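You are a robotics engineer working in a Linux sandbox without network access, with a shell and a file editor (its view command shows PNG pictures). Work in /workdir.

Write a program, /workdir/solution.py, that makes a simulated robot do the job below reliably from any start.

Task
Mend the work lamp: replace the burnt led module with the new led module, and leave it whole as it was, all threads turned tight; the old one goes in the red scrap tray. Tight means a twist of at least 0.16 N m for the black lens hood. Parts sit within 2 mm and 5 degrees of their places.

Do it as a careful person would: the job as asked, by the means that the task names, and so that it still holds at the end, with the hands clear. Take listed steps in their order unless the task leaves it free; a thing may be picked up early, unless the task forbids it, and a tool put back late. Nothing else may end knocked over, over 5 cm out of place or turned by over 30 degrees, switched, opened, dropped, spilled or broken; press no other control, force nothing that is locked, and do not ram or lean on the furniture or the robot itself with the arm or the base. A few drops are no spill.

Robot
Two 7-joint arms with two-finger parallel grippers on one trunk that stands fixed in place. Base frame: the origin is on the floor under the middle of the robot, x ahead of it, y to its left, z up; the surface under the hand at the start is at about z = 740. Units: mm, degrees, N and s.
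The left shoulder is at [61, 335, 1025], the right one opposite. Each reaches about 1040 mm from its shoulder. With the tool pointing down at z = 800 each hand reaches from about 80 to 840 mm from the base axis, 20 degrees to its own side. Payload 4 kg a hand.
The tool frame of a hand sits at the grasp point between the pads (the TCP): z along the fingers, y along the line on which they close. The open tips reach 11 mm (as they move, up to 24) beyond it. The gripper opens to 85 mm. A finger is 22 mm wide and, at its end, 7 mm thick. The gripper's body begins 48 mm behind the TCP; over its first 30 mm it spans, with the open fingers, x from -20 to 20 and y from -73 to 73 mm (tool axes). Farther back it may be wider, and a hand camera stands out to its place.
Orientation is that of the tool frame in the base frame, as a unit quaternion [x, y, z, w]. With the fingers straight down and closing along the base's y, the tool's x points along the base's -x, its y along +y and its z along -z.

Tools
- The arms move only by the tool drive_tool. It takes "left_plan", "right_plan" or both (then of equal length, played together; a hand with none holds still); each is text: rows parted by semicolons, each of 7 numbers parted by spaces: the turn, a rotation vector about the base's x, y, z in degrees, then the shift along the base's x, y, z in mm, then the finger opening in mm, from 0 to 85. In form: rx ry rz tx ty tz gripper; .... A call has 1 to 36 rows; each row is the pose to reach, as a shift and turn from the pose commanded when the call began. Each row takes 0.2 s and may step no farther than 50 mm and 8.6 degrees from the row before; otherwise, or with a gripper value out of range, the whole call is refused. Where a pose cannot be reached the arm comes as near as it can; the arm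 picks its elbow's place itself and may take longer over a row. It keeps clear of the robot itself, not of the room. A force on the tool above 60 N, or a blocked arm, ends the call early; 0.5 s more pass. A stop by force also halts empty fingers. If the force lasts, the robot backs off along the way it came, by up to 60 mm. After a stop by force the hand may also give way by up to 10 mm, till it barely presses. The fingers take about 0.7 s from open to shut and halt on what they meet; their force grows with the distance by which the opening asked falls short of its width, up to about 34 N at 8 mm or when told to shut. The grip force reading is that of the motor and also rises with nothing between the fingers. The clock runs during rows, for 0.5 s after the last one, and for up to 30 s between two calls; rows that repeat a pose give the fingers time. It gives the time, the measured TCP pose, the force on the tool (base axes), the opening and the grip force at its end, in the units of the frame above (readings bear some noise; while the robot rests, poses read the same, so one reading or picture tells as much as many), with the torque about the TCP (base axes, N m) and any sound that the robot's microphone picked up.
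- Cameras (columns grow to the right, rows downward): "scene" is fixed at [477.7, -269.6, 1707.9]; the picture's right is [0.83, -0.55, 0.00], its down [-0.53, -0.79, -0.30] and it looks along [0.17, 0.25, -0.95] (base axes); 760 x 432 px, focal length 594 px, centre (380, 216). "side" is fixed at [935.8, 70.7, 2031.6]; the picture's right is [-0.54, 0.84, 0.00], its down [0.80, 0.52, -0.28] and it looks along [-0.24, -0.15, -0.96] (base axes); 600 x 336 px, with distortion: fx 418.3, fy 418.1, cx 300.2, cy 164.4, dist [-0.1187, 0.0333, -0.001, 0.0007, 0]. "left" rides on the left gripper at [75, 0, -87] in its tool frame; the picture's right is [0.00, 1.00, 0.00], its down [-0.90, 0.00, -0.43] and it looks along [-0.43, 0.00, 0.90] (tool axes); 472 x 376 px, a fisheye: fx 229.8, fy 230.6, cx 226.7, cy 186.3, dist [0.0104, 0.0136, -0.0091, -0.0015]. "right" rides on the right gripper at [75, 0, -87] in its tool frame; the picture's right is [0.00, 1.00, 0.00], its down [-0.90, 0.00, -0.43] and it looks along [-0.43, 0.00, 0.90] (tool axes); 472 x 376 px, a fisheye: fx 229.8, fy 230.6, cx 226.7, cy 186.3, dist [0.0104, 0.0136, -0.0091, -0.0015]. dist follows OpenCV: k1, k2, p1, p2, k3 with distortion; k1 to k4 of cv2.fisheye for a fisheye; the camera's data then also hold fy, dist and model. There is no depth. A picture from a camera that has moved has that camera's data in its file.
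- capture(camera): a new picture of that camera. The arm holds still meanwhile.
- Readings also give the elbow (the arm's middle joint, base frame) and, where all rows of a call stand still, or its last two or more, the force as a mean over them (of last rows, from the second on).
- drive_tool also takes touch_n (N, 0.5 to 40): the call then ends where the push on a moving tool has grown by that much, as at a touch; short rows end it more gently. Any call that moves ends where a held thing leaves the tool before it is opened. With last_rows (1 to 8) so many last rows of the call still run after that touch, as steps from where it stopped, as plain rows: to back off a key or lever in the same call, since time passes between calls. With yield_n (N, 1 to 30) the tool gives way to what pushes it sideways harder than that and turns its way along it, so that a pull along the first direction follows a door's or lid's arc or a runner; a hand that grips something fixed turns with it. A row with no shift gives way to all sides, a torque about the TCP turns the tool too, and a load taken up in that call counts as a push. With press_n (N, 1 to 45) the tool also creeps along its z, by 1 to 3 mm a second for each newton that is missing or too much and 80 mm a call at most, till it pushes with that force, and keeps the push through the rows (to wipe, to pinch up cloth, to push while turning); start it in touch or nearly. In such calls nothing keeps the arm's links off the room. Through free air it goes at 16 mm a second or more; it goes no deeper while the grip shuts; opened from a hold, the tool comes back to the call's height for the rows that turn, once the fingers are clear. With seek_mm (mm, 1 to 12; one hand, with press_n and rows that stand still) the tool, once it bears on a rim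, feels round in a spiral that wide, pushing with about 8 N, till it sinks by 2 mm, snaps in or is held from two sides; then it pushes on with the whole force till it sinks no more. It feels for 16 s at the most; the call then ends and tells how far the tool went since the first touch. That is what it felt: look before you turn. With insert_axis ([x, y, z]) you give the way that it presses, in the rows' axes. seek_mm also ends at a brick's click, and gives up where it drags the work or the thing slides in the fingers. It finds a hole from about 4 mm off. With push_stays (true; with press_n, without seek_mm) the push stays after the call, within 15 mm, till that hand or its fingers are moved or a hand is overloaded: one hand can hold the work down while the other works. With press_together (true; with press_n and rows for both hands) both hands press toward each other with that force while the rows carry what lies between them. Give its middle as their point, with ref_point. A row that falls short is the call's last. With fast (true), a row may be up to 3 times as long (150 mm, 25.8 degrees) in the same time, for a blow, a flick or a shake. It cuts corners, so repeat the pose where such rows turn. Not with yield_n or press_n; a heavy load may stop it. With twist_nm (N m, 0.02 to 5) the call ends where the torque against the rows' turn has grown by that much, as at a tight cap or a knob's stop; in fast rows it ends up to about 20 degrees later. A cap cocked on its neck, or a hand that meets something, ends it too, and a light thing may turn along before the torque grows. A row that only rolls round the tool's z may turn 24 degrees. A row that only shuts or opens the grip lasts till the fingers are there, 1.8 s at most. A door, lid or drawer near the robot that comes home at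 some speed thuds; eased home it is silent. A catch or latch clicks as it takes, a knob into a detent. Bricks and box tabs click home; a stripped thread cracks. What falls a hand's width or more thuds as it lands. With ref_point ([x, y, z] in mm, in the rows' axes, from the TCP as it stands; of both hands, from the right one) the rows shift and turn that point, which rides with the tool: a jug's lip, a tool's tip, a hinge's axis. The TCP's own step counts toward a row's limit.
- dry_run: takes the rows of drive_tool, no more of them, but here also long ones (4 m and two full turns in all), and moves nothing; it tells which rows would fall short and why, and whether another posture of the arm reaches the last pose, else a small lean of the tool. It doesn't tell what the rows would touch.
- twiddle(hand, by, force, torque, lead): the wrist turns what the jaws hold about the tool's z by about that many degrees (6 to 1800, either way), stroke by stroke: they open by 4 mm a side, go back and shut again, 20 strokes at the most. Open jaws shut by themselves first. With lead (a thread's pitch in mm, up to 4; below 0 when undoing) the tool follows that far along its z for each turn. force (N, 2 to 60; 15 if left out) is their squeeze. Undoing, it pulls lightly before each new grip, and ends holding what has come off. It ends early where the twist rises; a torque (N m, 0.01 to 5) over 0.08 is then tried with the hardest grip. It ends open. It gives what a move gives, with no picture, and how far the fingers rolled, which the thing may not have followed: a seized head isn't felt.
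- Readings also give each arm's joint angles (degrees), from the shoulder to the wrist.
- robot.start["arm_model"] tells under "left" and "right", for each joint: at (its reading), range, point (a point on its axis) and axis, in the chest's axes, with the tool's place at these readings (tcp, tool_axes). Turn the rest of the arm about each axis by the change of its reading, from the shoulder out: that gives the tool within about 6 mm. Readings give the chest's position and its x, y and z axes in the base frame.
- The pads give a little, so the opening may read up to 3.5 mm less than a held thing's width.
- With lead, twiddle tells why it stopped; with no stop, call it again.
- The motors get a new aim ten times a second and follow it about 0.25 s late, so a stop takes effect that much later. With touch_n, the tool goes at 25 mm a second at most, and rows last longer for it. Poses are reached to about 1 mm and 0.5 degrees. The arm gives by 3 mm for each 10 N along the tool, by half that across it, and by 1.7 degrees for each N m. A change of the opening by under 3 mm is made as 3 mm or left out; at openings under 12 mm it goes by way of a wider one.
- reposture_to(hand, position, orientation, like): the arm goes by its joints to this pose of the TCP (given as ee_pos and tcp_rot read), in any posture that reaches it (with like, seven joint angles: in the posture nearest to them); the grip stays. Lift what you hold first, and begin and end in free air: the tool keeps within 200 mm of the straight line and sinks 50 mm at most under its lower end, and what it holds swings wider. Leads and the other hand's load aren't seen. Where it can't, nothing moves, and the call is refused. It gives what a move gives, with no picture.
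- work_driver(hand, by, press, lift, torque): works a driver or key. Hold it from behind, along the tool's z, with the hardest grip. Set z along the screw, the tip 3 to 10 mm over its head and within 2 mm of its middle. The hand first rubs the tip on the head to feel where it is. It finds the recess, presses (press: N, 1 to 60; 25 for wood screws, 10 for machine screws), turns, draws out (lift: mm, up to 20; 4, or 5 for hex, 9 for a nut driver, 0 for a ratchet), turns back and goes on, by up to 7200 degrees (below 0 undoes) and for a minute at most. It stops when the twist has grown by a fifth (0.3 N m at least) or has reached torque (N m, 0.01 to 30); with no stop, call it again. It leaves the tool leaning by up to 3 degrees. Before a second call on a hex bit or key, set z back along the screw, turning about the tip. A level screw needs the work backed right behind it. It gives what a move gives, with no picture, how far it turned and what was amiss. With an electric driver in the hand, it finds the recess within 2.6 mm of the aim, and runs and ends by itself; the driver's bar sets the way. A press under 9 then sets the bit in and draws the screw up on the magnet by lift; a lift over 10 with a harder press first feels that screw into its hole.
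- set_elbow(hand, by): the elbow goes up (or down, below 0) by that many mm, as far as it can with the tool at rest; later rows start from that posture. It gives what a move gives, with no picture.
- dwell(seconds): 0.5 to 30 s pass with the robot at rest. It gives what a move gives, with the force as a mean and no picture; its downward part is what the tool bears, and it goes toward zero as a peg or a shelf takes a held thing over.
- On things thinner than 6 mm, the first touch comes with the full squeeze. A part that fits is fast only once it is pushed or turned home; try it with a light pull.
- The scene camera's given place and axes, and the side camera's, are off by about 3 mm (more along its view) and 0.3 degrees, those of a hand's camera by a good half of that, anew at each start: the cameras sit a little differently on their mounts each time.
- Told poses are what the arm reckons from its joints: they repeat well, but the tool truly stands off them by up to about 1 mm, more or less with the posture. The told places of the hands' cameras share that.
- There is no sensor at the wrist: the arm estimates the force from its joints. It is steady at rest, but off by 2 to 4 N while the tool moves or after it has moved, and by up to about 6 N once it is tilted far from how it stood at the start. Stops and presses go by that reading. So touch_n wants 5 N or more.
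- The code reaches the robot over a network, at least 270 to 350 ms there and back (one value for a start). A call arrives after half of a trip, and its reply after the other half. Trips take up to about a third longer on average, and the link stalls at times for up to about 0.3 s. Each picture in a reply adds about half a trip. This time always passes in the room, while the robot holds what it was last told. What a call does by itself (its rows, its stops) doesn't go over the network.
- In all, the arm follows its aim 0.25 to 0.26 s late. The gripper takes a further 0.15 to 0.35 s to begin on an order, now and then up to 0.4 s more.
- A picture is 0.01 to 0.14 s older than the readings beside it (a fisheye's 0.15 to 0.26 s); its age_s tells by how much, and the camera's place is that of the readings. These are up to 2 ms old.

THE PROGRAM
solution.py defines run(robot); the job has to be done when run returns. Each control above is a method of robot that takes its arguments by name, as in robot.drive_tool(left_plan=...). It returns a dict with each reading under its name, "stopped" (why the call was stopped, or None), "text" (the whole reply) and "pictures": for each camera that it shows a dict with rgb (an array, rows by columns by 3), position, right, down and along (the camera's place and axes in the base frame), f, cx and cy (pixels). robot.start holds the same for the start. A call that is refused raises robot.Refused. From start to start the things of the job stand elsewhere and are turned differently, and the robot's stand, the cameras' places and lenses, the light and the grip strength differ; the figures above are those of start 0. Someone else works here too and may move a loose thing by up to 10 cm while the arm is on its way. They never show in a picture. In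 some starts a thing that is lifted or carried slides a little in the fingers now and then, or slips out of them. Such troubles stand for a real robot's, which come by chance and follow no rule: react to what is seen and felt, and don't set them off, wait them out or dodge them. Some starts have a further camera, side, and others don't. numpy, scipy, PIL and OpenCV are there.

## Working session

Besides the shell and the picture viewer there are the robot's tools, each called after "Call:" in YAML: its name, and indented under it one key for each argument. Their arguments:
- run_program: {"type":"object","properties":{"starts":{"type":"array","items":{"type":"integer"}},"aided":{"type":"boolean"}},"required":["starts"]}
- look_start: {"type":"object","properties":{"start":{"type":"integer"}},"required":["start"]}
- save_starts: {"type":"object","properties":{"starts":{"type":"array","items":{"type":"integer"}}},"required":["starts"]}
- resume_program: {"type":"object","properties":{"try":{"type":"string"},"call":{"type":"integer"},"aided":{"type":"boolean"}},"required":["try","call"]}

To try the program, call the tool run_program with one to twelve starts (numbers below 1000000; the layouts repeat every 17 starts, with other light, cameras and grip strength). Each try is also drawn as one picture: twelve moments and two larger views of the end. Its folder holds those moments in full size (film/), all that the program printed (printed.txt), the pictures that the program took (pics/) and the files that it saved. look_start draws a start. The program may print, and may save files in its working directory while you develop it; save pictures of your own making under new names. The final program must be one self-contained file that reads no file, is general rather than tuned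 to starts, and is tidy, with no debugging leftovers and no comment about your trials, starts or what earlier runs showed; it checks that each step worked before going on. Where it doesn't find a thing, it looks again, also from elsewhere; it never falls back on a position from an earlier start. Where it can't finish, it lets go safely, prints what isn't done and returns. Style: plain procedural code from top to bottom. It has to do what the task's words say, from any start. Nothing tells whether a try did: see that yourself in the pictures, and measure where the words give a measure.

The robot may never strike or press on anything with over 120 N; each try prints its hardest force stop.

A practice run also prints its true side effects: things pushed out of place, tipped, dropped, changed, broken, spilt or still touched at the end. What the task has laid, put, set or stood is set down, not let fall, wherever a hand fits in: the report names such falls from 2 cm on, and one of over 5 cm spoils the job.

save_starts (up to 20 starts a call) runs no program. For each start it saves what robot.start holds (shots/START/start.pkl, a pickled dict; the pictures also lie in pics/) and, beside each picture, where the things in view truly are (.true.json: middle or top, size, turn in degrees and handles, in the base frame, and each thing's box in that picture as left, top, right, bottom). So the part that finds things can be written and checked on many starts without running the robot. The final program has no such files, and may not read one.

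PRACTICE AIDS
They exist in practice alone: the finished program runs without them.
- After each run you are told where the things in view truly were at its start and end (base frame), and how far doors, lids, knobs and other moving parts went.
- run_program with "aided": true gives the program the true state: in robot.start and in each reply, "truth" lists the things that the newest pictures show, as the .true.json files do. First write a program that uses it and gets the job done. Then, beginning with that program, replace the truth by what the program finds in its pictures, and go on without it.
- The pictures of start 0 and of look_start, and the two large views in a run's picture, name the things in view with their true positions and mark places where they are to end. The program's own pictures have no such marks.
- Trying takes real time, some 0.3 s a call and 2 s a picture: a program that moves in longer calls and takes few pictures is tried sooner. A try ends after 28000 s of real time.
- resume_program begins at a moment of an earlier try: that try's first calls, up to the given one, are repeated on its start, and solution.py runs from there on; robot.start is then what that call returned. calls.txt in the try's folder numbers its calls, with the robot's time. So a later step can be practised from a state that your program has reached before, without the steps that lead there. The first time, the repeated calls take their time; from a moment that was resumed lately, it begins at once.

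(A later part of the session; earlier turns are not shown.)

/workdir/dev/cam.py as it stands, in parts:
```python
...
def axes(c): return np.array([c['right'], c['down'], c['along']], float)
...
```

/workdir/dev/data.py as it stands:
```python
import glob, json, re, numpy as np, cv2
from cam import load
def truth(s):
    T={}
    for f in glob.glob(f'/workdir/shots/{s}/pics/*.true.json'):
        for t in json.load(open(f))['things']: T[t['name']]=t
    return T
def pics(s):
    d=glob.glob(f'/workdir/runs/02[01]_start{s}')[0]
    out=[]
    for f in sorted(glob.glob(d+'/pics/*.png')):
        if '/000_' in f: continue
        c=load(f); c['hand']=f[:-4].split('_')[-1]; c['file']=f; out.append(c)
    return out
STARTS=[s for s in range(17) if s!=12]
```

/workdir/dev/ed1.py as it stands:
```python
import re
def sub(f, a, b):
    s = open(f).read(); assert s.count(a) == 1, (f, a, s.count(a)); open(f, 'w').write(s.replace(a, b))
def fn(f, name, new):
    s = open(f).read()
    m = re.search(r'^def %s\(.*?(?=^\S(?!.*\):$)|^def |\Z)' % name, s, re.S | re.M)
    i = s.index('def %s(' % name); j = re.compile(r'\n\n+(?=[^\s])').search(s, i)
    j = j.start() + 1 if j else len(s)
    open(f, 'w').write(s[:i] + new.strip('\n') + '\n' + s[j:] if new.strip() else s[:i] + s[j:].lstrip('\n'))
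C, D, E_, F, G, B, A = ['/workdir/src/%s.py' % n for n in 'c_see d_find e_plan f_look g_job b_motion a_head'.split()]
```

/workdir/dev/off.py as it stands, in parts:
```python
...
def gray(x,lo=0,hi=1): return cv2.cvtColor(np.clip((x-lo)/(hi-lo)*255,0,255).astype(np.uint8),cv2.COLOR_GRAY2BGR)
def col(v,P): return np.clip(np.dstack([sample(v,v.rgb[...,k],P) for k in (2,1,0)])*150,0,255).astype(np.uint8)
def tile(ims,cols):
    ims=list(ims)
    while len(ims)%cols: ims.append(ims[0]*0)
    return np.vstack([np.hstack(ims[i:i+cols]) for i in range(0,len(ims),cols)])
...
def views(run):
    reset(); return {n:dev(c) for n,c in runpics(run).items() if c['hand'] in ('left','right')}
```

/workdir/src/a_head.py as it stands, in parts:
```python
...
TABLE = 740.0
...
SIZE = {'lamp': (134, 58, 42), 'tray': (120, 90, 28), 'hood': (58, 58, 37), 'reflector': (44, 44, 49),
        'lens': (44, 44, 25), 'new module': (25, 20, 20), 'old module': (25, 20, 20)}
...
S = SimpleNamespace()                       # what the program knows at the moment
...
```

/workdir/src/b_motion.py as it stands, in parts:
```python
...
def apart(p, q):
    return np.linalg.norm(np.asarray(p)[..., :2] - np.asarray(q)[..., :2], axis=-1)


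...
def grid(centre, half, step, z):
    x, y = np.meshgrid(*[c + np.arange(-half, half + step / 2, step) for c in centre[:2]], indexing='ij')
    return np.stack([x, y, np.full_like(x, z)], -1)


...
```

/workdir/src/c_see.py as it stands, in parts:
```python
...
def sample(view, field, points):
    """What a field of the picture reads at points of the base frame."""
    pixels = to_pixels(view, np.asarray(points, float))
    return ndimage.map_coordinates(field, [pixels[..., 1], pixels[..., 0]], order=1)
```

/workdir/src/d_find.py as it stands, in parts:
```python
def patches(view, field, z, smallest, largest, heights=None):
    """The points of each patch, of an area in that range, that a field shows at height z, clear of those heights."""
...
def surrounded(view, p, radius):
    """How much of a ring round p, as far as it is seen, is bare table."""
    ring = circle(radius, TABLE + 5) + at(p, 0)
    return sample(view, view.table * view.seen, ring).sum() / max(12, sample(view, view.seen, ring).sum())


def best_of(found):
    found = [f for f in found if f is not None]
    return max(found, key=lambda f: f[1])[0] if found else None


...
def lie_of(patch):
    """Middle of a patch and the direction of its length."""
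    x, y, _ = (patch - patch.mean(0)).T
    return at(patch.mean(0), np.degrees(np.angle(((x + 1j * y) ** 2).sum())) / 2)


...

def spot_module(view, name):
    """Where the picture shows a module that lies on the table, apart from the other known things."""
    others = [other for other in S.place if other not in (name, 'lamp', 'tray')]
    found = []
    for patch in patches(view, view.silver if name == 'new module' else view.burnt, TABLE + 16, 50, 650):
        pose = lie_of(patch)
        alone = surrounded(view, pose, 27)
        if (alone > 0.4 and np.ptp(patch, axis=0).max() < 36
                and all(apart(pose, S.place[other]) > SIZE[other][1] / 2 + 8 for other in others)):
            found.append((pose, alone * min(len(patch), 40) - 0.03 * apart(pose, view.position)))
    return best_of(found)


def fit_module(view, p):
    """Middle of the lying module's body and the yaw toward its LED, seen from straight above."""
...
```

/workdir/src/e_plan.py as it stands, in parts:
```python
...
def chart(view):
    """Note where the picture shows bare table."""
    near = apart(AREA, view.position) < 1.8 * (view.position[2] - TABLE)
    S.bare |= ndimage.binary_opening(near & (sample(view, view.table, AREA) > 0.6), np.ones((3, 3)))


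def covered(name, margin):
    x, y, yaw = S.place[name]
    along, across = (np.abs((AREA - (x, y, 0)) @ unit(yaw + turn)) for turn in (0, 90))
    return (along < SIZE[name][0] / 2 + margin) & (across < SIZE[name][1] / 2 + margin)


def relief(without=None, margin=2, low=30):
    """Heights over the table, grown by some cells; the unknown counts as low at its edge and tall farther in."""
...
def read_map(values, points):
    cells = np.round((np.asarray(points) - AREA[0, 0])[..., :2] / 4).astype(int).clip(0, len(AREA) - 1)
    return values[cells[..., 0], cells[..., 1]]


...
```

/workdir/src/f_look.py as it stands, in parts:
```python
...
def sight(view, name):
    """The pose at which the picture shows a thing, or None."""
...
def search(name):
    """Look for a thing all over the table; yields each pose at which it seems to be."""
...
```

```bash
cd /workdir; sed -n 1,330p src/g_job.py
```

```text
# ---------------------------------------------------------------- handling

def plan_pinch(hand, name, choices, across, strict=False):
    """The first choice of pinch point and angles that leaves room for the hand, with less to spare if need be."""
    for spare, margin, low in [(21, 2, 30)] + [(18, 0, 30), (11, 0, 1)] * (not strict):
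        heights, opening = relief(name, margin, low), across + spare
        for p, angles in choices:
            turned = attitude(*angles)
            spot = p - turned.apply(PAD * UP)
            tips = turned.apply([(x, y * (opening / 2 + 7), FINGERTIP) for x in (-11, 11) for y in (-1, 1)])
            spot[2] = max(spot[2], TABLE + 2 - tips[:, 2].min())
            if fits(hand, spot, angles, heights, opening, reserve=-8):
                return spot, angles, opening, across
    return None


def make_room(name):
    """Have the nearest thing moved that keeps the hand from taking another."""
    others = [other for other in ('lamp', *LENGTH) if other in S.place and other != name]
    other = min(others, key=lambda other: apart(S.place[other], S.place[name]) - SIZE[other][0] / 2, default=None)
    if other == 'lamp':
        rest('left')
        ready_lamp()
    elif other:
        S.astray[other] = S.place[other]
        S.parked.pop(other, None)


def pick(hand, name, plan):
    """Take a thing off the table."""
    if plan is None:
        make_room(name)
        raise Trouble('there is no room to take the ' + name)
    spot, angles, opening, across = plan
    travel(hand, at(spot, min(TRAVEL, TABLE + SIZE[name][0] + 32)), angles, opening)
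    S.astray[name] = S.place[name]          # till it is in the hand
    confirm(hand, name)
    reach_down(hand, spot)
    grasp(hand, name, across)
    carry(hand, name, angles[1:])


def put(hand, p, angles, pose, margin=14):
    """Lower what the hand carries till it bears, with the TCP at about p, and let go of it at that pose."""
    move(hand, p + margin * UP, angles)
    if not touch(hand, p - margin * UP, 6):
        raise Trouble('nothing takes the %s over' % S.load[hand])
    S.place[S.load[hand]] = S.parked[S.load[hand]] = pose
    grip(hand, min(85, width(hand) + 17))
    rise(hand)


def both_ways(hand, p, yaw):
    return sorted((wrap(yaw + k, midway(hand, p)) for k in (0, 180)), key=lambda y: abs(y - midway(hand, p)))


def shift_lamp(goal):
    """Carry the lamp to the goal, just off the table where the way is free."""
    hand = nearer_hand((S.place['lamp'] + goal) / 2)
    examine(hand, 'lamp')
    lamp = S.place['lamp']
    turn = wrap(goal[2] - lamp[2])
    way = np.linspace(lamp, at(goal, lamp[2] + turn), 8)
    free = (room(relief('lamp'), placed(way, box_rim(134, 58)[0])) > 8).all()
    lift = (6 if free else 36) * UP
    start, end = (placed(pose, (-16, 0, TABLE + 22)) for pose in (lamp, goal))
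    far, turned = max((start, 0), (end, turn), key=lambda stop: apart(stop[0], SHOULDER[hand]))
    yaws = np.array(both_ways(hand, start, lamp[2] + turn / 2)) - turn / 2
    choices = [(start, (yaw, *leaning(hand, far, yaw + turned)[1:])) for yaw in yaws]
    pick(hand, 'lamp', plan_pinch(hand, 'lamp', choices, SIZE['lamp'][1]))
    S.parked.clear()
    spot = S.aim[hand][0]
    target = placed(at(end, turn), spot - at(start, 0))
    move(hand, spot + lift)
    move(hand, target + lift, S.angles[hand] + (turn, 0, 0))
    put(hand, target, None, goal, margin=6)


def ready_lamp():
    """If need be, move the lamp to where both hands can work on it."""
    hand = nearer_hand(S.place['lamp'])
    examine(hand, 'lamp')
    calibrate(hand, 'lamp')
    if S.home is None:
        S.home = S.place['lamp']
    goal = work_pose()
    if goal is not None:
        shift_lamp(goal)
        examine('right', 'lamp')
    calibrate('right', 'lamp')
    examine_socket('right')


def hold_lamp():
    """The left hand takes the lamp by its switch end."""
    if not S.holding:
        ready_lamp()
        rest('right')
        p, angles = switch_end(S.place['lamp'])
        travel('left', p + 50 * UP, angles, 85)
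        confirm('left', 'lamp')
        reach_down('left', p)
        grasp('left', 'lamp')
        S.holding = True
        examine('right', 'lamp')


def over_socket(z, opening=None):
    p = socket(S.place['lamp'], z)
    travel('right', p, (midway('right', p) - 70,), opening, within=0.7)


def turn_hood(way, **options):
    """Turn the hood on (1) or off (-1); returns why the hand stopped and how far it rolled."""
    rolled = 0.0
    for _ in range(3):
        reply = call('twiddle', hand='right', by=900 * way, force=40, lead=2 * way, **options)
        take_bearings('right')
        rolled += abs(float(reply['text'].split('fingers rolled:')[1].split()[0]))
        S.opening['right'] = 0 if width('right') < 62 else 75
        if reply['stopped']:
            break
    return reply['stopped'] or '', rolled


def set_down(hand, yaws=()):
    """Stand or lay what the hand carries on a free spot, with the hand at one of these yaws if it matters."""
    name = S.load[hand]
    if name == 'lamp':
        return put(hand, at(tcp(hand), TABLE + 38), None, at(tcp(hand), 0))
    withdraw(hand)
    yaws = yaws or sorted([S.angles[hand][0], *range(90, 271, 30)], key=lambda yaw: abs(yaw - S.angles[hand][0]))
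    spot, angles = free_spot(name, hand, [(yaw, *S.lean[hand]) for yaw in yaws])
    p = at(spot - attitude(*angles).apply(PAD * UP), TABLE + 35)
    travel(hand, at(p, TRAVEL), angles, within=4)
    put(hand, p, angles, at(spot, angles[0]), margin=22)


def turn_over(name):
    """The right hand passes a part head-on to the left one, which then holds it the other way up."""
    meeting = at(meeting_place(), TRAVEL + 55)
    rest('left')
    travel('right', within_reach('right', meeting - (0, 60, 0)), (180,), within=4)
    move('right', meeting - (0, PAD, 0), (180, 0, -90))
    travel('left', within_reach('left', meeting + (0, 190, 0)), (270,), 85, within=4)
    move('left', meeting + (0, 150, 0), (270, 90), within=4)
    move('left', meeting + (0, 50, 0))
    reach_down('left', meeting + (0, PAD + 3, 0))
    check_load('right')
    grasp('left', name)
    grip('right', 85)
    carry('left', name)
    rest('right')


def plan_part(hand, name, way):
    """How to take the hood, the reflector or the lens off the table; a lying one by its ends if need be."""
    def plan(height, yaws, across):
        p = at(S.place[name], TABLE + height)
        return plan_pinch(hand, name, [(p, leaning(hand, p, yaw)) for yaw in yaws], across)

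    pose, diameter = S.place[name], SIZE[name][0]
    if way == 'on its side':
        return (plan(diameter / 2, both_ways(hand, pose, pose[2]), diameter)
                or plan(diameter / 2, both_ways(hand, pose, pose[2] + 90), LENGTH[name]))
    yaws = midway(hand, pose) + np.array([-70, -92, -48, -115, -25, -3, 20, 42, 65])
    return plan(GRIP_HEIGHT[name] - PAD if way == 'upright' else 17.5, yaws, diameter)


def is_parked(name):
    return name in S.parked and apart(S.place[name], S.parked[name]) < 30


def stand_up(name):
    """See to it that the hood, the reflector or the lens stands upright where it was last set down."""
    for _ in range(6):
        if not is_parked(name):
            rest('left')
        hand = nearer_hand(S.place[name])
        way = examine_part(hand, name)
        if way == 'upright' and is_parked(name):
            return
        rest(OTHER[hand])
        if name == 'reflector' and 'lens' not in S.place:
            note_lens(S.place[name])
        pick(hand, name, plan_part(hand, name, way))
        if hand == 'right' and not S.lean[hand].any():
            if way == 'upside down':
                turn_over(name)
                hand = 'left'
            elif way == 'on its side' and width(hand) > SIZE[name][0] - 7:
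                S.lean[hand] -= (70, 0)
        set_down(hand)
    raise Trouble('the %s does not stand upright' % name)


def fetch(name, uppermost_part):
    """The right hand takes up a parked part while the left one holds the lamp."""
    for _ in range(3):
        hold_lamp()
        expect_in_socket(uppermost_part)
        stand_up(name)
        if S.holding:
            return pick('right', name, plan_part('right', name, 'upright'))
    raise Trouble('the %s does not stay where it is put' % name)


def lift_out(name):
    """Take the reflector, with the lens in it, or the lens alone out of the lamp and park it."""
    over_socket(LID + 80, 62)
    reach_down('right', socket(S.place['lamp'], FOOT[name] + GRIP_HEIGHT[name]))
    grasp('right', name)
    carry('right', name)
    set_down('right')


def set_in(name):
    """Lower the reflector or the lens into its seat in the lamp and let go."""
    seat = socket(S.place['lamp'], FOOT[name] + GRIP_HEIGHT[name])
    over_socket(seat[2] + 34)
    touch('right', seat - 12 * UP, 5)
    if tcp('right')[2] > seat[2] + 4:
        press('right', 8, seek_mm=4)
    if tcp('right')[2] > seat[2] + 4:
        raise Trouble('the %s does not sink into its seat' % name)
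    grip('right', 62)


def feel_lens():
    """How far over the lid the shut fingers meet something above the reflector's mouth."""
    over_socket(LID + 92, 0)
    touch('right', socket(S.place['lamp'], LID + 28 + FINGERTIP), 6)
    height = tcp('right')[2] - FINGERTIP - LID
    rise('right')
    grip('right', 85)
    return height


def plan_module(hand, name):
    """How to take a module off the table from above: across its length and by its middle if there is room."""
    module = S.place[name]
    points = placed(module, np.vstack([np.zeros(3), circle(6, count=4)]) + (TABLE + 10) * UP)
    yaws = [yaw for turn in (0, 90, 20, -20) for yaw in both_ways(hand, module, module[2] + turn)]
    return plan_pinch(hand, name, [(p, leaning(hand, p, yaw)) for yaw in yaws for p in points], 22)


def lift_off_lamp(name, module):
    """Take a module that came to rest on the lamp, with the fingertips no lower than the collar."""
    p = at(module, COLLAR - 0.5 + FINGERTIP)
    travel('right', p + 35 * UP, both_ways('right', p, module[2])[:1], 40)
    if touch('right', p, 5):
        move('right', tcp('right') + 0.5 * UP)
    grasp('right', name)
    carry('right', name)
    set_down('right')


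def recover(name):
    """Find out where a thing that slipped came to rest, and take it out of the way if need be."""
    rest('left')
    rest('right')
    if name == 'lens' and name not in S.place:
        return note_lens(S.astray.pop(name))
    if name != 'lamp' and name not in S.place:
        view = examine('right', 'lamp')
        module = find_loose_module(view, S.place['lamp']) if 'module' in name else None
        if uppermost(examine_socket('right'), S.place['lamp']) == name:
            return S.astray.pop(name)
        if module is not None:
            return lift_off_lamp(name, module)
    S.place.setdefault(name, S.astray.pop(name))
    if name in LENGTH:
        stand_up(name)
    elif name != 'old module' or not holds_scrap(examine('left', 'tray'), S.place['tray']):
        examine(nearer_hand(S.place[name]), name)


def get_clear():
    """Back to a safe state: both hands empty, and every part either in the lamp or on the table."""
    for hand in ('right', 'left'):
        if not S.load[hand] and not (hand == 'left' and S.holding):
            if S.opening[hand] < width(hand) - 3:
                grip(hand, min(85, width(hand) + 16))
            withdraw(hand)
            rise(hand, max(TRAVEL, tcp(hand)[2] + 35 * (hand == 'right')))
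    for hand in sorted(SHOULDER, key=lambda hand: bool(S.load[hand])):
        if S.load[hand]:
            set_down(hand)
        rest(hand)


def let_go():
    """Leave the hands empty and clear, as far as that can be done."""
    for _ in range(3):
        try:
            return get_clear()
        except (Trouble, S.robot.Refused) as trouble:
            print('Trouble in letting go: %s.' % trouble)


def persist(step):
    """Do a step; after a mishap, get clear and begin it again."""
    for attempt in range(7):
        try:
            if attempt:
                get_clear()
            while S.astray:
                recover(list(S.astray)[-1])
            return step()
        except (Trouble, S.robot.Refused) as trouble:
            print('Trouble: %s.' % trouble)
    raise Trouble('too many attempts')


# ---------------------------------------------------------------- the job

def take_off_hood():
    if 'hood' in S.place:
        return
    hold_lamp()
    expect_in_socket('hood')
    over_socket(LID + 75, 85)
    reach_down('right', socket(S.place['lamp'], LID + GRIP_HEIGHT['hood']))
    grasp('right', 'hood')
    if 'come off' not in turn_hood(-1)[0]:
        grasp('right', 'hood')
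    start = S.aim['right'][0]
    if drive('right', start + 12 * UP, step=2, touch_n=8) and holds('right'):
```

```bash
cd /workdir; sed -n 331,640p src/g_job.py; cat dev/t1.py dev/off.py dev/mk3.sh
```

```text
        move('right', start)
        raise Trouble('the hood does not come off')
    carry('right', 'hood')
    set_down('right')


def take_off_reflector():
    if 'reflector' not in S.place:
        hold_lamp()
        expect_in_socket('reflector')
        lift_out('reflector')


def pull_old_module():
    """The right hand holds the lamp down while the left one pulls."""
    hold_lamp()
    expect_in_socket('old module')
    lamp = S.place['lamp']
    p, angles = hood_end(lamp)
    travel('right', p + 50 * UP, angles, 85)
    reach_down('right', p)
    grasp('right', 'lamp')
    grip('left', 85)
    S.holding = False
    start, angles = switch_end(lamp)
    p = socket(lamp, LID + 22) - attitude(*angles).apply(17 * UP)
    move('left', at(start, p[2] + 25))
    move('left', p + 25 * UP, opening=36)
    reach_down('left', p)
    grasp('left', 'old module')
    drive('left', p + 28 * UP, step=3)
    if holds('left') and tcp('left')[2] < p[2] + 20:
        move('left', p, within=3)
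        S.leverage = leverage(lamp) - 90
        raise Trouble('the old module sits too tight to be pulled at this reach')
    carry('left', 'old module', angles[1:])
    check_load('left')
    S.leverage = np.inf
    grip('right', 85)
    rest('right')


def scrap_old_module():
    if 'old module' not in S.place:
        pull_old_module()
    elif holds_scrap(examine('left', 'tray'), S.place['tray']):
        return
    else:
        examine(nearer_hand(S.place['old module']), 'old module')
        if nearer_hand(S.place['old module']) == 'right' and plan_module('right', 'old module'):
            pick('right', 'old module', plan_module('right', 'old module'))
            set_down('right')
        examine('left', 'old module')
        pick('left', 'old module', plan_module('left', 'old module'))
    examine('left', 'tray')
    p = at(S.place['tray'], TABLE + 35)
    yaw = midway('left', p) - 145
    angles = np.add(leaning('left', p, yaw), (0, 10, 0))
    p -= at(attitude(*angles).apply(PAD * UP), 0)
    travel('left', p + 35 * UP, angles)
    confirm('left', 'tray')
    put('left', p, angles, at(p, 0))
    if not holds_scrap(examine('left', 'tray'), S.place['tray']):
        raise Trouble('the old module is not in the tray')


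def left_pinch():
    """Where and how the left hand takes the lying new module by its pin end, if it can."""
    module = S.place['new module']
    way = placed(module, (-12.5, 0, TABLE + 10)), (wrap(module[2], midway('left', module)), 0, 0)
    return plan_pinch('left', 'new module', [way], 20, strict=True)


def lay_module_flat():
    """Tip the new module over if it stands on an end."""
    for turn in (0, 90, 180):
        hand = nearer_hand(S.place['new module'])
        if examine_lying(hand):
            return
        S.place['new module'][2] = midway(hand, S.place['new module']) + turn
        pick(hand, 'new module', plan_module(hand, 'new module'))
        S.lean[hand] -= (60, 0)
        set_down(hand)
    raise Trouble('the new module does not lie flat')


def lay_module_ready():
    """Lay the new module where, and how, the left hand can take it."""
    module = S.place['new module']
    hand = nearer_hand(module)
    pick(hand, 'new module', plan_module(hand, 'new module'))
    flip = S.angles[hand][0] - module[2]
    yaws = [yaw for yaw in range(60, 301, 20) if abs(wrap(yaw - flip - 150)) < 85]
    set_down(hand, sorted(yaws, key=lambda yaw: abs(yaw - S.angles[hand][0])))


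def take_new_module():
    """The left hand picks the module up, stands it upright and passes it to the right hand."""
    lay_module_flat()
    if not left_pinch():
        lay_module_ready()
    calibrate('left', 'new module')
    if not (examine_lying('left') and left_pinch()):
        raise Trouble('the new module lies awkwardly')
    pick('left', 'new module', left_pinch())
    meeting = meeting_place()
    travel('left', within_reach('left', meeting), (270,), within=4)
    move('left', meeting, (270, 90), within=0.7)
    p = meeting + (0, -PAD, 37)
    # With its pins in line along the pads, the module doesn't tip over when it is pushed.
    pins = fit_pins([(look('left'), at(p, 90), p[2])], 2)
    yaw = 90 if pins is None else wrap(90 + pins[2], 150, 180)
    travel('right', p + (0, -60, 75), (yaw,), 36)
    move('right', p + 28 * UP)
    reach_down('right', p)
    check_load('left')
    grasp('right', 'new module')
    grip('left', 85)
    carry('right', 'new module', (-60, 0))


def measure_pins(holes):
    """Over the socket, the left camera watches the pins from below while the right hand turns."""
    p = at(holes, LID + 152)
    travel('right', p, (180,))
    yaw = next((yaw for yaw in range(270, 355, 5) if stretch('left', p - 37 * UP, (yaw, 90)) < REACH - 50), 355)
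    spot = p - 37 * UP - PAD * unit(yaw)
    travel('left', within_reach('left', spot - 170 * unit(yaw) + 40 * UP), (yaw,), 85, within=4)
    move('left', spot - 130 * unit(yaw) + 20 * UP, (yaw, 90), within=4)
    move('left', spot)
    shots = []
    for yaw in (292, 225, 157, 90):
        move('right', p, (yaw,), within=0.7)
        shots.append((look('left'), at(tcp('right'), yaw), tcp('right')[2]))
    rest('left')
    return fit_pins(shots, 6)


def push_down(force):
    """Push into the socket with that force and ease off again; the fingertips stay out of the collar."""
    p = tcp('right')
    # Under the load the arm gives, and flexes outward: the aim lies deeper and leans toward the shoulder.
    depth = p[2] - (COLLAR + FINGERTIP) + GIVE * force
    if not drive('right', p + depth * (0.2 * unit(midway('right', p)) - UP), step=2, touch_n=force):
        drive('right', tcp('right'))


def land(p):
    """Come down on p in short steps, each of which makes up for how far the arm is off."""
    aim = p.copy()
    move('right', p + 10 * UP)
    for height in (8, 6, 4, 2):
        drive('right', aim + height * UP)
        aim += 0.65 * at(p - tcp('right'), 0)
    touch('right', aim - 15 * UP, 5)
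    return tcp('right')


def push_pins_in(holes, pins, force):
    """Push where the pins most likely meet the holes, spot after spot, till the module snaps in or gives way."""
    yaw = wrap(holes[2] - pins[2], midway('right', holes) - 55, 180)
    p = at(holes - placed((0, 0, yaw), at(pins, 0)), LID + 40)
    spots = grid(p, 3, 0.1, 0)
    chance = np.exp(-apart(spots, p) ** 2 / 2)
    S.snapped = False
    move('right', p + 20 * UP, (yaw,))
    for _ in range(9):
        likeliest = np.argmax(ndimage.gaussian_filter(chance, 4))
        p = land(at(spots.reshape(-1, 3)[likeliest], p[2]))
        push_down(force)
        if S.snapped or tcp('right')[2] < p[2] - 2:
            return True
        chance[apart(spots, p) < 0.7] *= 0.1
        rise('right', p[2] + 10)
    return False


def insert_module():
    """Plug the module in that the right hand holds; each round measures anew and pushes harder."""
    for force in (22, 30, 38):
        calibrate('right', 'lamp')
        holes = find_holes(expect_in_socket('nothing'), S.place['lamp'])
        pins = None if holes is None else measure_pins(holes)
        entered = pins is not None and push_pins_in(holes, pins, force)
        if not S.snapped:
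            S.calibrated.discard('right')
        if entered:
            # In two steps, lest the fingers catch on the collar.
            grip('right', width('right') + 4)
            rise('right', tcp('right')[2] + 10)
            return grip('right', 85)
    raise Trouble('the pins do not enter the socket')


def check_new_module():
    if uppermost(examine_socket('right'), S.place['lamp']) != 'new module':
        S.astray['new module'] = socket(S.place['lamp'], 0)
        raise Trouble('the new module is not in its socket')


def plug_in_new_module():
    if 'new module' in S.place:
        examine('right', 'lamp')
        if stretch('left', *switch_end(S.place['lamp'])) > REACH:
            ready_lamp()
        take_new_module()
        insert_module()
    check_new_module()
    for force in (30, 40):
        over_socket(LID + 55, 0)
        push_down(force)
        seated = tcp('right')[2] < LID + 44.5
        if seated:
            break
    rise('right')
    grip('right', 85)
    check_new_module()
    if not seated:
        over_socket(LID + 65, 36)
        reach_down('right', socket(S.place['lamp'], LID + 37))
        grasp('right', 'new module')
        carry('right', 'new module', (-60, 0))
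        raise Trouble('the new module does not sit flat')


def put_back_reflector():
    take_off_reflector()
    fetch('reflector', 'new module')
    set_in('reflector')
    expect_in_socket('reflector')


def put_back_lens():
    """Feel whether the lens still sits in the reflector; if not, put it there."""
    for _ in range(3):
        hold_lamp()
        height = feel_lens()
        if abs(height - SIZE['reflector'][2]) < 2.5:
            return S.place.pop('lens', None)
        if height > 33:
            lift_out('lens')
        S.place.setdefault('lens', socket(S.place['lamp'], 0))
        fetch('lens', 'reflector')
        set_in('lens')
    raise Trouble('the lens does not sit right')


def put_back_hood():
    take_off_hood()
    put_back_lens()
    fetch('hood', 'reflector')
    over_socket(LID + 85)
    touch('right', socket(S.place['lamp'], LID + 20))
    if tcp('right')[2] > LID + 33.5:
        press('right', 8, seek_mm=3)
    S.load['right'] = None
    stopped, rolled = turn_hood(1, torque=0.45)
    grip('right', 85)
    rise('right')
    if 'torque' not in stopped or rolled < 800:
        raise Trouble('the hood does not come tight')


def put_back_lamp():
    """If the lamp was moved, return it to where it stood; then both hands go to rest."""
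    rest('left')
    for _ in range(3):
        examine(nearer_hand(S.place['lamp']), 'lamp')
        if apart(S.place['lamp'], S.home) < 15 and abs(wrap(S.place['lamp'][2] - S.home[2])) < 10:
            return get_clear()
        shift_lamp(S.home)
    raise Trouble('the lamp is not back in its place')


def run(robot):
    S.robot, S.reply = robot, robot.start
    S.aim, S.angles, S.lean, S.table_colour = {}, {}, {}, {}
    S.place, S.parked, S.astray = {}, {}, {}
    S.opening, S.load = {'left': 85.0, 'right': 85.0}, {'left': None, 'right': None}
    S.mount_error, S.calibrated = {'left': np.zeros(3), 'right': np.zeros(3)}, set()
    S.bare, S.home, S.leverage = np.zeros(AREA.shape[:2], bool), None, 600.0
    S.holding, S.snapped = False, False
    for hand in ('left', 'right'):
        take_bearings(hand)
    steps = [survey, take_off_hood, take_off_reflector, scrap_old_module,
             plug_in_new_module, put_back_reflector, put_back_hood, put_back_lamp]
    try:
        while steps:
            persist(steps[0])
            steps.pop(0)
        print('The lamp is mended.')
    except Trouble as trouble:
        print('Stopped: %s.' % trouble)
        print('Not done: %s.' % ', '.join(step.__name__.replace('_', ' ') for step in steps))
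        let_go()
from off import *
V = views('068_start88')
ns = [n for n in sorted(V) if 197 < n <= 262]
S.place = {'lamp': np.array([559, -87, -112.]), 'hood': np.array([400, -140, 0.]), 'reflector': np.array([375, -259, 0.])}
t = np.array([511, -236, 750.])
for n in ns: print(n, V[n].hand, V[n].position.round(), spot_module(V[n], 'new module'), 'alone %.2f' % surrounded(V[n], t, 27))
ims = []
for n in (208, 216, 252, 256):
    n = min(ns, key=lambda k: abs(k - n)); v = V[n]
    im = np.ascontiguousarray(np.asarray(v.picture['rgb'])[..., ::-1]).copy()
    x, y = to_pixels(v, t).round().astype(int); cv2.circle(im, (int(x), int(y)), 28, (255, 0, 255), 1)
    ims.append((im, gray(v.silver)))
cv2.imwrite('/tmp/a.png', cv2.resize(tile([a for a, b in ims] + [b for a, b in ims], 4), None, fx=0.8, fy=0.8))
import sys, numpy as np, cv2, glob
sys.path.insert(0,'/workdir/dev')
from data import *
for f in sorted(glob.glob('/workdir/src/[a-f]_*.py')): exec(compile(open(f).read(),f,'exec'))
np.set_printoptions(precision=2,suppress=True,linewidth=200)
CA=np.array([[0,1,0],[-0.903,0,-0.430],[-0.430,0,0.903]])
def reset():
    S.bare=np.ones(AREA.shape[:2],bool)
    S.table_colour={}; S.mount_error={'left':np.zeros(3),'right':np.zeros(3)}; S.reply={}
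def dev(c):
    h=c.get('hand') or 'right'
    R=Rotation.from_matrix(np.array([c['right'],c['down'],c['along']]).T@CA)
    S.reply[h+'_tcp_rot']=R.as_quat(); S.reply[h+'_ee_pos']=c['position']-R.apply([75,0,-87.4])
    S.reply[h+'_gripper_width']=c.get('w',85)
    return develop(h,c)
def gray(x,lo=0,hi=1): return cv2.cvtColor(np.clip((x-lo)/(hi-lo)*255,0,255).astype(np.uint8),cv2.COLOR_GRAY2BGR)
def col(v,P): return np.clip(np.dstack([sample(v,v.rgb[...,k],P) for k in (2,1,0)])*150,0,255).astype(np.uint8)
def tile(ims,cols):
    ims=list(ims)
    while len(ims)%cols: ims.append(ims[0]*0)
    return np.vstack([np.hstack(ims[i:i+cols]) for i in range(0,len(ims),cols)])
def runpics(run):
    """call number -> picture"""
    d=sorted(glob.glob(f'/workdir/runs/{run}*'))[0]
    files=[f for f in sorted(glob.glob(d+'/pics/*.png'),key=lambda f:int(f.split('/')[-1].split('_')[0])) if '/000_' not in f]
    calls=[int(l.split()[0]) for l in open(d+'/calls.txt') if 'capture' in l]
    calls=calls[len(calls)-len(files):]
    out={}; W={}
    import os
    if os.path.exists(d+'/joints.txt'): W=[(int(l.split()[0]),l.split()[1],float(l.split()[-1])) for l in open(d+'/joints.txt')]
    for n,f in zip(calls,files):
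        c=load(f); c['hand']=f[:-4].split('_')[-1]; c['file']=f; out[n]=c; c['w']=([85]+[w for k,h,w in W if k<n and h==c['hand']])[-1]
    return out
def views(run):
    reset(); return {n:dev(c) for n,c in runpics(run).items() if c['hand'] in ('left','right')}
#!/bin/bash
cd /workdir; cat src/[a-g]_*.py "$@" > solution.py; python -m pyflakes solution.py 2>/dev/null; python -c "import solution"; wc -l solution.py
```

```bash
cd /workdir; cat dev/lg.sh; ls -d runs/068*; cat runs/068_start88*/printed.txt | cut -c1-220 | tail -70
```

```text
#!/bin/bash
# lg.sh run [from-pattern] : compact log
sed -e 's/array(//g; s/np.float64//g; s/  */ /g; s/the right tool went since the first touch/went/; s/; now lies on the row.*//; s/; is now the measured one//; s/stopped in row [0-9]* (\(left\|right\) hand)://; s/\* drive_tool //; s/\.0\([],)]\)/\1/g' /workdir/runs/$1/log.txt | awk -v p="${2:-.}" '$0~p{f=1} f' | cut -c1-230
runs/068_start105
runs/068_start109
runs/068_start84
runs/068_start85
runs/068_start86
runs/068_start87
runs/068_start88
runs/068_start89
Trouble: the new module slipped out of the right hand.
Trouble: the new module does not show clearly.
Trouble: the new module is nowhere to be seen.
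Trouble: the new module is nowhere to be seen.
Trouble: the new module is nowhere to be seen.
Trouble: the new module is nowhere to be seen.
Trouble: the new module is nowhere to be seen.
Stopped: too many attempts.
Not done: plug in new module, put back reflector, put back hood, put back lamp.
```

```bash
cd /workdir/dev; python t1.py
```

```text
201 right [ 546. -118.  902.] [ 510.13 -235.6    43.71] alone 0.63
205 right [ 509. -237.  902.] [293.71  18.61 -45.05] alone 0.64
209 right [293.  17. 902.] None alone 0.77
212 right [ 293.   17. 1012.] None alone 0.67
214 right [ 581. -215. 1097.] None alone 0.65
216 right [ 651. -115. 1097.] None alone 0.65
218 right [ 490. -486. 1097.] [670.57 -89.46  68.66] alone 0.61
221 right [671. -88. 902.] None alone 0.79
224 right [ 672.  -88. 1012.] [ 532.03 -243.37   -7.02] alone 0.66
227 right [ 531. -245.  902.] [297.39  29.99 -49.47] alone 0.62
231 right [296.  28. 903.] [ 403.53 -279.83  -63.58] alone 0.71
236 right [ 404. -282.  899.] None alone 0.00
239 right [ 404. -282. 1010.] [ 285.52 -154.8   -41.04] alone 0.33
242 right [ 284. -156.  896.] None alone 0.00
247 right [ 285. -156.  992.] None alone 0.00
249 right [ 561. -385. 1097.] [ 509.59 -230.68  -65.56] alone 0.57
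252 right [ 508. -232.  902.] [294.34  19.47 -45.14] alone 0.64
256 right [294.  17. 902.] None alone 0.77
261 right [560. -88. 937.] [ 511.77 -235.18   55.85] alone 0.65
```

View /tmp/a.png

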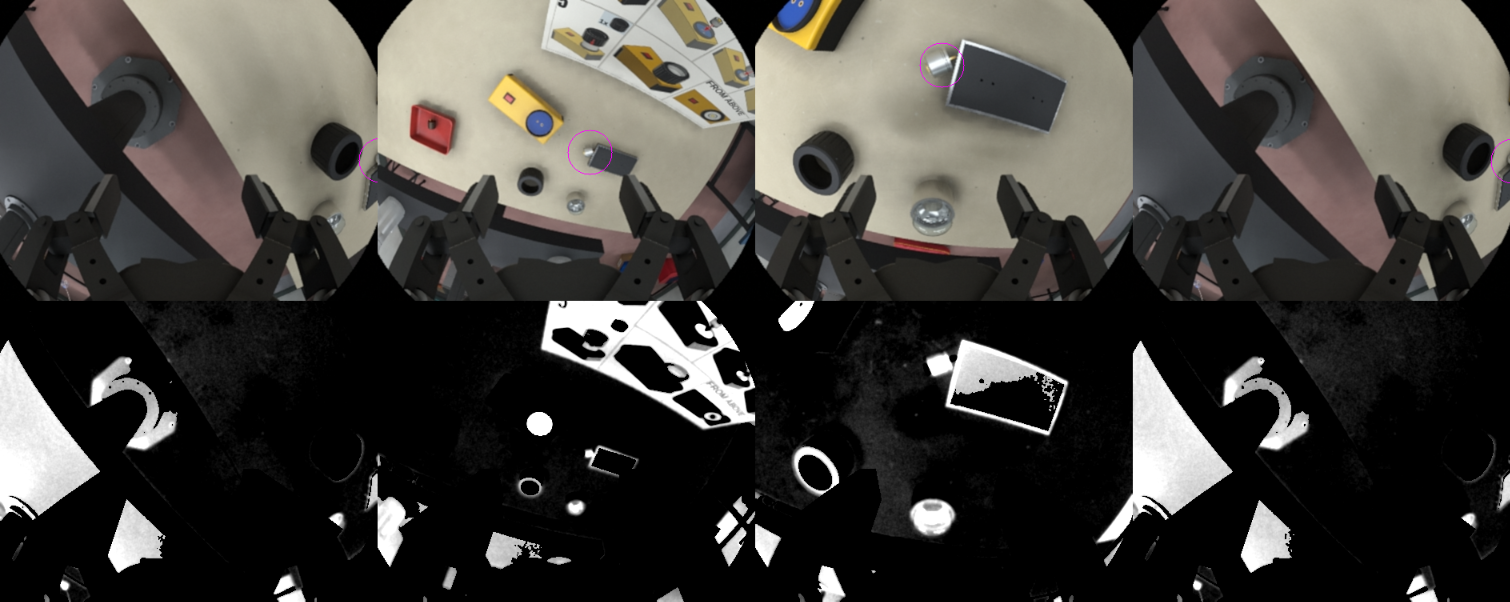

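```bash
cd /workdir; rm -rf dev/src_ctx8; cp -r src dev/src_ctx8; cd dev; cat > ed2.py <<'EOF'
from ed1 import *
fn(D,'spot_module','''def spot_module(view, name):
    """Where the picture shows a module that lies apart from the other known things; later on, only on free table."""
    others = [other for other in S.place if other not in (name, 'lamp', 'tray')]
    field = view.silver if name == 'new module' else view.burnt
    found = []
    for patch in patches(view, field, TABLE + 16, 50, 650, relief(name, 0) if name in S.place else None):
        pose = lie_of(patch)
        alone = surrounded(view, pose, 27)
        if (alone > 0.4 and np.ptp(patch, axis=0).max() < 36
                and all(apart(pose, S.place[other]) > SIZE[other][1] / 2 + 8 for other in others)):
            found.append((pose, alone * min(len(patch), 40) - 0.03 * apart(pose, view.position)))
    return best_of(found)
''')
EOF
python ed2.py; cat > t1.py <<'EOF'
from off import *
V = views('068_start88')
S.bare[:] = False; S.place = {}
ks = sorted(V)
for n in ks[:4]: chart(V[n])
for name in ('lamp','tray','new module'):
    poses = [(sight(V[n], name), V[n]) for n in ks[:4]]
    S.place[name] = best_of([(p, -apart(p, v.position)) for p, v in poses if p is not None]); S.bare |= covered(name, 20)
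print(S.place)
for n in ks[4:]:
    if n < 197 and V[n].axes[2][2] < -0.8: chart(V[n])
ns = [n for n in sorted(V) if 197 < n <= 262]
S.place.update({'lamp': np.array([559, -87, -112.]), 'hood': np.array([400, -140, 0.]), 'reflector': np.array([375, -259, 0.])})
t = np.array([511, -236, 750.])
for n in ns:
    p = spot_module(V[n], 'new module')
    print(n, V[n].hand, V[n].position.round(), p, None if p is None or apart(p, V[n].position) > 15 else fit_module(V[n], p))
P = grid(t, 50, 0.25, TABLE+16)
v = V[252]
cv2.imwrite('/tmp/a.png', np.hstack([col(v,P), gray(sample(v,v.silver,P)), gray(read_map(relief('new module',0),P),0,50)]))
EOF
python t1.py; grep -n "new module" ../runs/068_start88/*.txt | head
```

```text
{'lamp': array([ 557.2 ,  -88.35, -112.58]), 'tray': array([450.93, 120.09,  85.91]), 'new module': array([ 419.21, -361.71,  -40.02])}
201 right [ 546. -118.  902.] [ 510.13 -235.6    43.71] None
205 right [ 509. -237.  902.] None None
209 right [293.  17. 902.] None None
212 right [ 293.   17. 1012.] [ 475.6 -253.7   87. ] None
214 right [ 581. -215. 1097.] [ 672.16 -212.54   89.23] None
216 right [ 651. -115. 1097.] None None
218 right [ 490. -486. 1097.] [670.6  -89.08  66.81] None
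221 right [671. -88. 902.] [ 495.3  -255.2    49.72] None
224 right [ 672.  -88. 1012.] [ 532.03 -243.37   -7.02] None
227 right [ 531. -245.  902.] None None
231 right [296.  28. 903.] None None
236 right [ 404. -282.  899.] None None
239 right [ 404. -282. 1010.] [ 291.03 -157.77  -88.41] None
242 right [ 284. -156.  896.] None None
247 right [ 285. -156.  992.] None None
249 right [ 561. -385. 1097.] [ 509.59 -230.68  -65.56] None
252 right [ 508. -232.  902.] None None
256 right [294.  17. 902.] None None
261 right [560. -88. 937.] [ 511.77 -235.18   55.85] None
../runs/068_start88/log.txt:51: 317.1 #114        examine right new module -> (array([ 419.8, -360.7,  -23.9]), 'true', ([420.0, -361.0, 750.0], 148.0, 90))
../runs/068_start88/log.txt:54: 323.2 #118        confirm right new module -> ('true', ([420.0, -361.0, 750.0], 148.0, 90))
../runs/068_start88/log.txt:55: 328.3 #120        grasp right new module 22 -> (array([ 420.6, -360.9,  766.2]), 20.0, 36.8)
../runs/068_start88/log.txt:57: 330.6 #121          held right new module [ 0.3  0.7 16.1 84.3 90. ] at [ 420. -361.  875.]
../runs/068_start88/log.txt:58: 335.6 #122          SLID right new module [ 1.  -0.  16.2 67.  90. ] at [376. -20. 874.]
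../runs/068_start88/log.txt:59: 341.6 #125          SLID right new module [ 0.1  0.6 16.  92.  90. ] at [375. -20. 766.]
../runs/068_start88/log.txt:61: 352.0 #131      examine left new module -> (array([373.3, -19.7, -32. ]), 'true', ([375.0, -21.0, 750.0], -130.0, 90))
../runs/068_start88/log.txt:63: 361.4 #136      examine left new module -> (array([373.6, -20. , -47. ]), 'true', ([375.0, -21.0, 750.0], -130.0, 90))
../runs/068_start88/log.txt:65: 361.4 #136      calibrate left new module -> [-0.3 -0.1  0. ]
../runs/068_start88/log.txt:66: 367.9 #140      examine left new module -> (array([373.9, -19.7, -42.1]), 'true', ([375.0, -21.0, 750.0], -130.0, 90))
```

View /tmp/a.png

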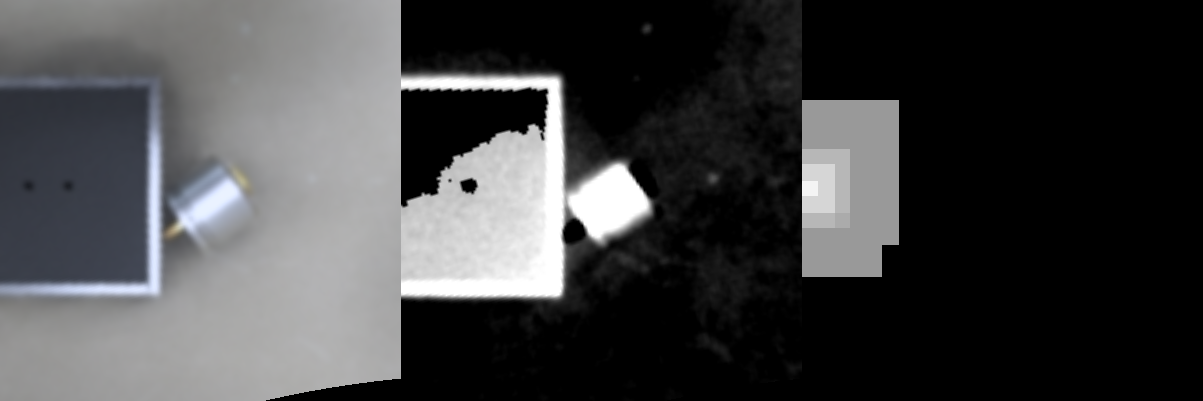

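```bash
cd /workdir/dev; cat > t2.py <<'EOF'
from off import *
V = views('068_start88')
ks = sorted(V)
t = np.array([511, -270, 750.])
P = grid(t, 80, 0.8, TABLE)
a=[];b=[]
for n in ks[:4]+[201,205,224,249]:
    v=V[n]; a.append(col(v,P)); b.append(gray(sample(v,v.table,P))); print(n, v.hand, v.position.round())
cv2.imwrite('/tmp/a.png', tile(a+b,8))
EOF
python t2.py; ls ../runs/068_start88/ ../runs/068_start88/film | head -40
```

```text
2 right [ 491. -485. 1097.]
4 left [ 490.  336. 1098.]
6 left [ 580.   54. 1097.]
9 right [ 581. -215. 1097.]
201 right [ 546. -118.  902.]
205 right [ 509. -237.  902.]
224 right [ 672.  -88. 1012.]
249 right [ 561. -385. 1097.]
../runs/068_start88/:
calls.txt
film
film.png
joints.txt
log.txt
pics
printed.txt
solution.py

../runs/068_start88/film:
00_0s.png
01_28s.png
02_56s.png
03_149s.png
04_217s.png
05_276s.png
06_348s.png
07_431s.png
08_534s.png
09_699s.png
10_862s.png
11_1016s.png
```

View /tmp/a.png

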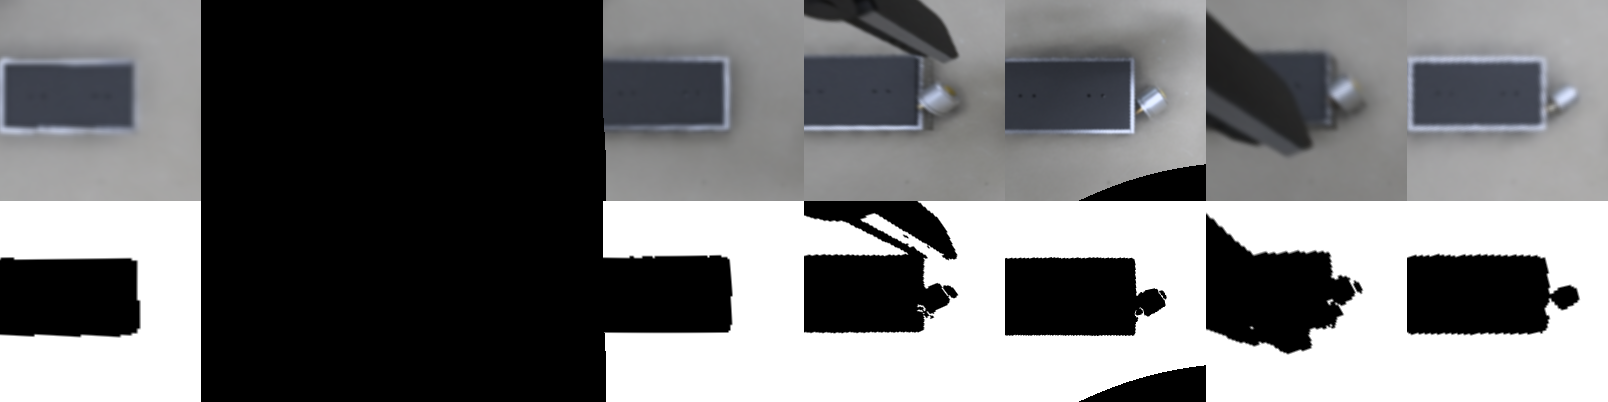

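```bash
cd /workdir; cp dev/src_ctx8/d_find.py src/d_find.py; cd dev; cat > ed2.py <<'EOF'
from ed1 import *
fn(D,'spot_module','''def spot_module(view, name):
    """Where the picture shows a module that lies on the table, apart from the other known things."""
    others = [other for other in S.place if other not in (name, 'lamp', 'tray')]
    field = view.silver if name == 'new module' else view.burnt
    # Without its thin strips, the picture shows a module also where it touches a bright rim.
    thick = cv2.morphologyEx(np.float32(field * (view.light > 0.55)), cv2.MORPH_OPEN, np.ones((8, 8)))
    found = []
    for patch in patches(view, field, TABLE + 16, 50, 650) + patches(view, thick, TABLE + 16, 120, 450):
        pose = lie_of(patch)
        alone = surrounded(view, pose, 27)
        if (alone > 0.4 and np.ptp(patch, axis=0).max() < 36
                and all(apart(pose, S.place[other]) > SIZE[other][1] / 2 + 8 for other in others)):
            found.append((pose, alone * min(len(patch), 40) - 0.03 * apart(pose, view.position)))
    return best_of(found)
''')
EOF
python ed2.py; python t1.py; cat > t3.py <<'EOF'
from off import *
import re
src = open('/workdir/dev/src_ctx8/d_find.py').read()
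m = re.search(r'def spot_module.*?\n\n\n', src, re.S); exec(m.group(0).replace('def spot_module','def spot_old'))
for run in sys.argv[1:]:
    V = views(run); S.place = {}
    k=0
    for n in sorted(V):
        a, b = spot_old(V[n], 'new module'), spot_module(V[n], 'new module')
        k += a is not None
        if (a is None) != (b is None) or (a is not None and apart(a, b) > 1.5): print(run, n, V[n].hand, V[n].position.round(), a, b)
    print(run, len(V), k)
EOF
python t3.py 068_start84 068_start85 068_start86 068_start87 068_start89 068_start105 068_start109
```

```text
{'lamp': array([ 557.2 ,  -88.35, -112.58]), 'tray': array([450.93, 120.09,  85.91]), 'new module': array([ 419.21, -361.71,  -40.02])}
201 right [ 546. -118.  902.] [ 512.06 -235.39  -85.15] None
205 right [ 509. -237.  902.] [ 510.61 -234.73  -61.63] None
209 right [293.  17. 902.] None None
212 right [ 293.   17. 1012.] None None
214 right [ 581. -215. 1097.] [ 509.42 -234.26   54.35] None
216 right [ 651. -115. 1097.] [ 509.97 -234.8    47.93] None
218 right [ 490. -486. 1097.] [670.57 -89.46  68.66] None
221 right [671. -88. 902.] [ 510.72 -235.25   38.61] None
224 right [ 672.  -88. 1012.] [ 510.71 -235.34   52.05] None
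227 right [ 531. -245.  902.] [ 510.45 -233.73  -52.84] None
231 right [296.  28. 903.] [ 403.53 -279.83  -63.58] None
236 right [ 404. -282.  899.] None None
239 right [ 404. -282. 1010.] [ 285.52 -154.8   -41.04] None
242 right [ 284. -156.  896.] None None
247 right [ 285. -156.  992.] None None
249 right [ 561. -385. 1097.] [ 509.59 -230.68  -65.56] None
252 right [ 508. -232.  902.] [ 510.96 -234.76  -57.19] None
256 right [294.  17. 902.] None None
261 right [560. -88. 937.] [ 511.77 -235.18   55.85] None
068_start84 22 right [590.  49. 943.] [498.34 -63.08 -68.24] [499.95 -63.3  -66.27]
068_start84 29 right [622. 168. 963.] [502.68 -60.24  60.19] [503.32 -62.21  65.72]
068_start84 355 right [620.  -9. 942.] None [ 677.24 -109.44   28.41]
068_start84 403 right [620. -11. 942.] None [405.1   58.89 -27.27]
068_start84 417 right [620. -10. 943.] None [404.87  59.4  -27.58]
068_start84 434 right [620. -10. 943.] None [404.63  58.53 -25.88]
068_start84 450 right [621. -10. 942.] [548.45 101.85  83.53] [404.61  58.31 -27.19]
068_start84 66 36
068_start85 24 right [ 745. -186.  942.] [ 584.04 -145.26  -15.41] [ 585.21 -146.44  -15.94]
068_start85 291 right [ 564. -441.  903.] [ 439.19 -378.41  -68.41] [ 438.12 -383.57  -43.14]
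068_start85 51 31
068_start86 55 21
068_start87 10 right [ 579. -215. 1097.] [ 659.91 -287.58  -30.25] [ 658.47 -285.67  -38.03]
068_start87 13 right [508. -75. 937.] [ 662.7  -284.67  -51.84] [ 663.8  -287.    -46.81]
068_start87 22 right [477. -77. 942.] [ 658.92 -281.34  -58.34] [ 661.41 -282.34  -45.77]
068_start87 26 right [509. -69. 937.] [ 662.55 -284.7   -65.92] [ 663.95 -287.16  -50.53]
068_start87 47 right [ 498. -100.  942.] [ 661.62 -284.12  -70.55] [ 660.95 -286.    -42.01]
068_start87 61 right [509. -67. 938.] [ 662.65 -284.54  -60.49] [ 663.81 -287.07  -48.4 ]
068_start87 65 right [ 498. -100.  942.] [ 662.32 -284.4   -59.86] [ 662.43 -287.06  -45.57]
068_start87 86 right [500. -99. 942.] [ 662.03 -284.81  -72.45] [ 661.51 -286.89  -42.51]
068_start87 104 right [ 499. -100.  943.] [ 662.17 -284.34  -59.91] [ 662.76 -285.85  -43.33]
068_start87 144 right [512. -67. 938.] [ 662.5  -284.26  -59.02] [ 663.46 -286.31  -47.06]
068_start87 49 36
068_start89 7 left [ 580.   54. 1098.] [686.92  47.59 -11.25] [685.65  49.2   -6.71]
068_start89 120 left [668. 301. 957.] [682.38  52.03 -84.07] [681.61  49.87 -84.25]
068_start89 133 left [669. 304. 958.] [682.44  51.44 -87.86] [681.83  49.2  -83.28]
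068_start89 57 29
068_start105 7 left [ 580.   55. 1097.] None [681.97 -75.02  -5.37]
068_start105 36 right [556. -86. 937.] [ 423.08 -360.18   60.43] [ 423.15 -363.28   70.25]
068_start105 64 right [557. -85. 937.] [ 422.73 -359.66   53.97] [ 422.4  -362.32   66.81]
068_start105 96 right [557. -87. 937.] [ 422.95 -359.24   56.55] [ 423.   -362.52   66.11]
068_start105 111 right [557. -87. 937.] [ 422.23 -360.1    58.28] [ 420.63 -362.9    68.78]
068_start105 303 right [ 546. -118.  943.] None [397.48 -57.11 -12.27]
068_start105 326 right [558. -84. 937.] None [575.15  45.41  43.84]
068_start105 55 29
068_start109 9 right [ 580. -214. 1098.] [ 663.45 -338.14  -17.83] [ 662.36 -336.13  -48.61]
068_start109 75 right [ 466. -101.  942.] [412.58  21.56  71.99] [364.92  81.44 -66.53]
068_start109 300 right [467. -98. 942.] [ 338.31 -102.22  -44.78] [374.94  85.46 -67.08]
068_start109 323 right [468. -99. 943.] [420.    25.25  72.01] [375.74  89.98 -69.9 ]
068_start109 331 right [468. -96. 942.] [ 337.79 -100.19  -45.2 ] [376.58  88.56 -75.18]
068_start109 52 40
```

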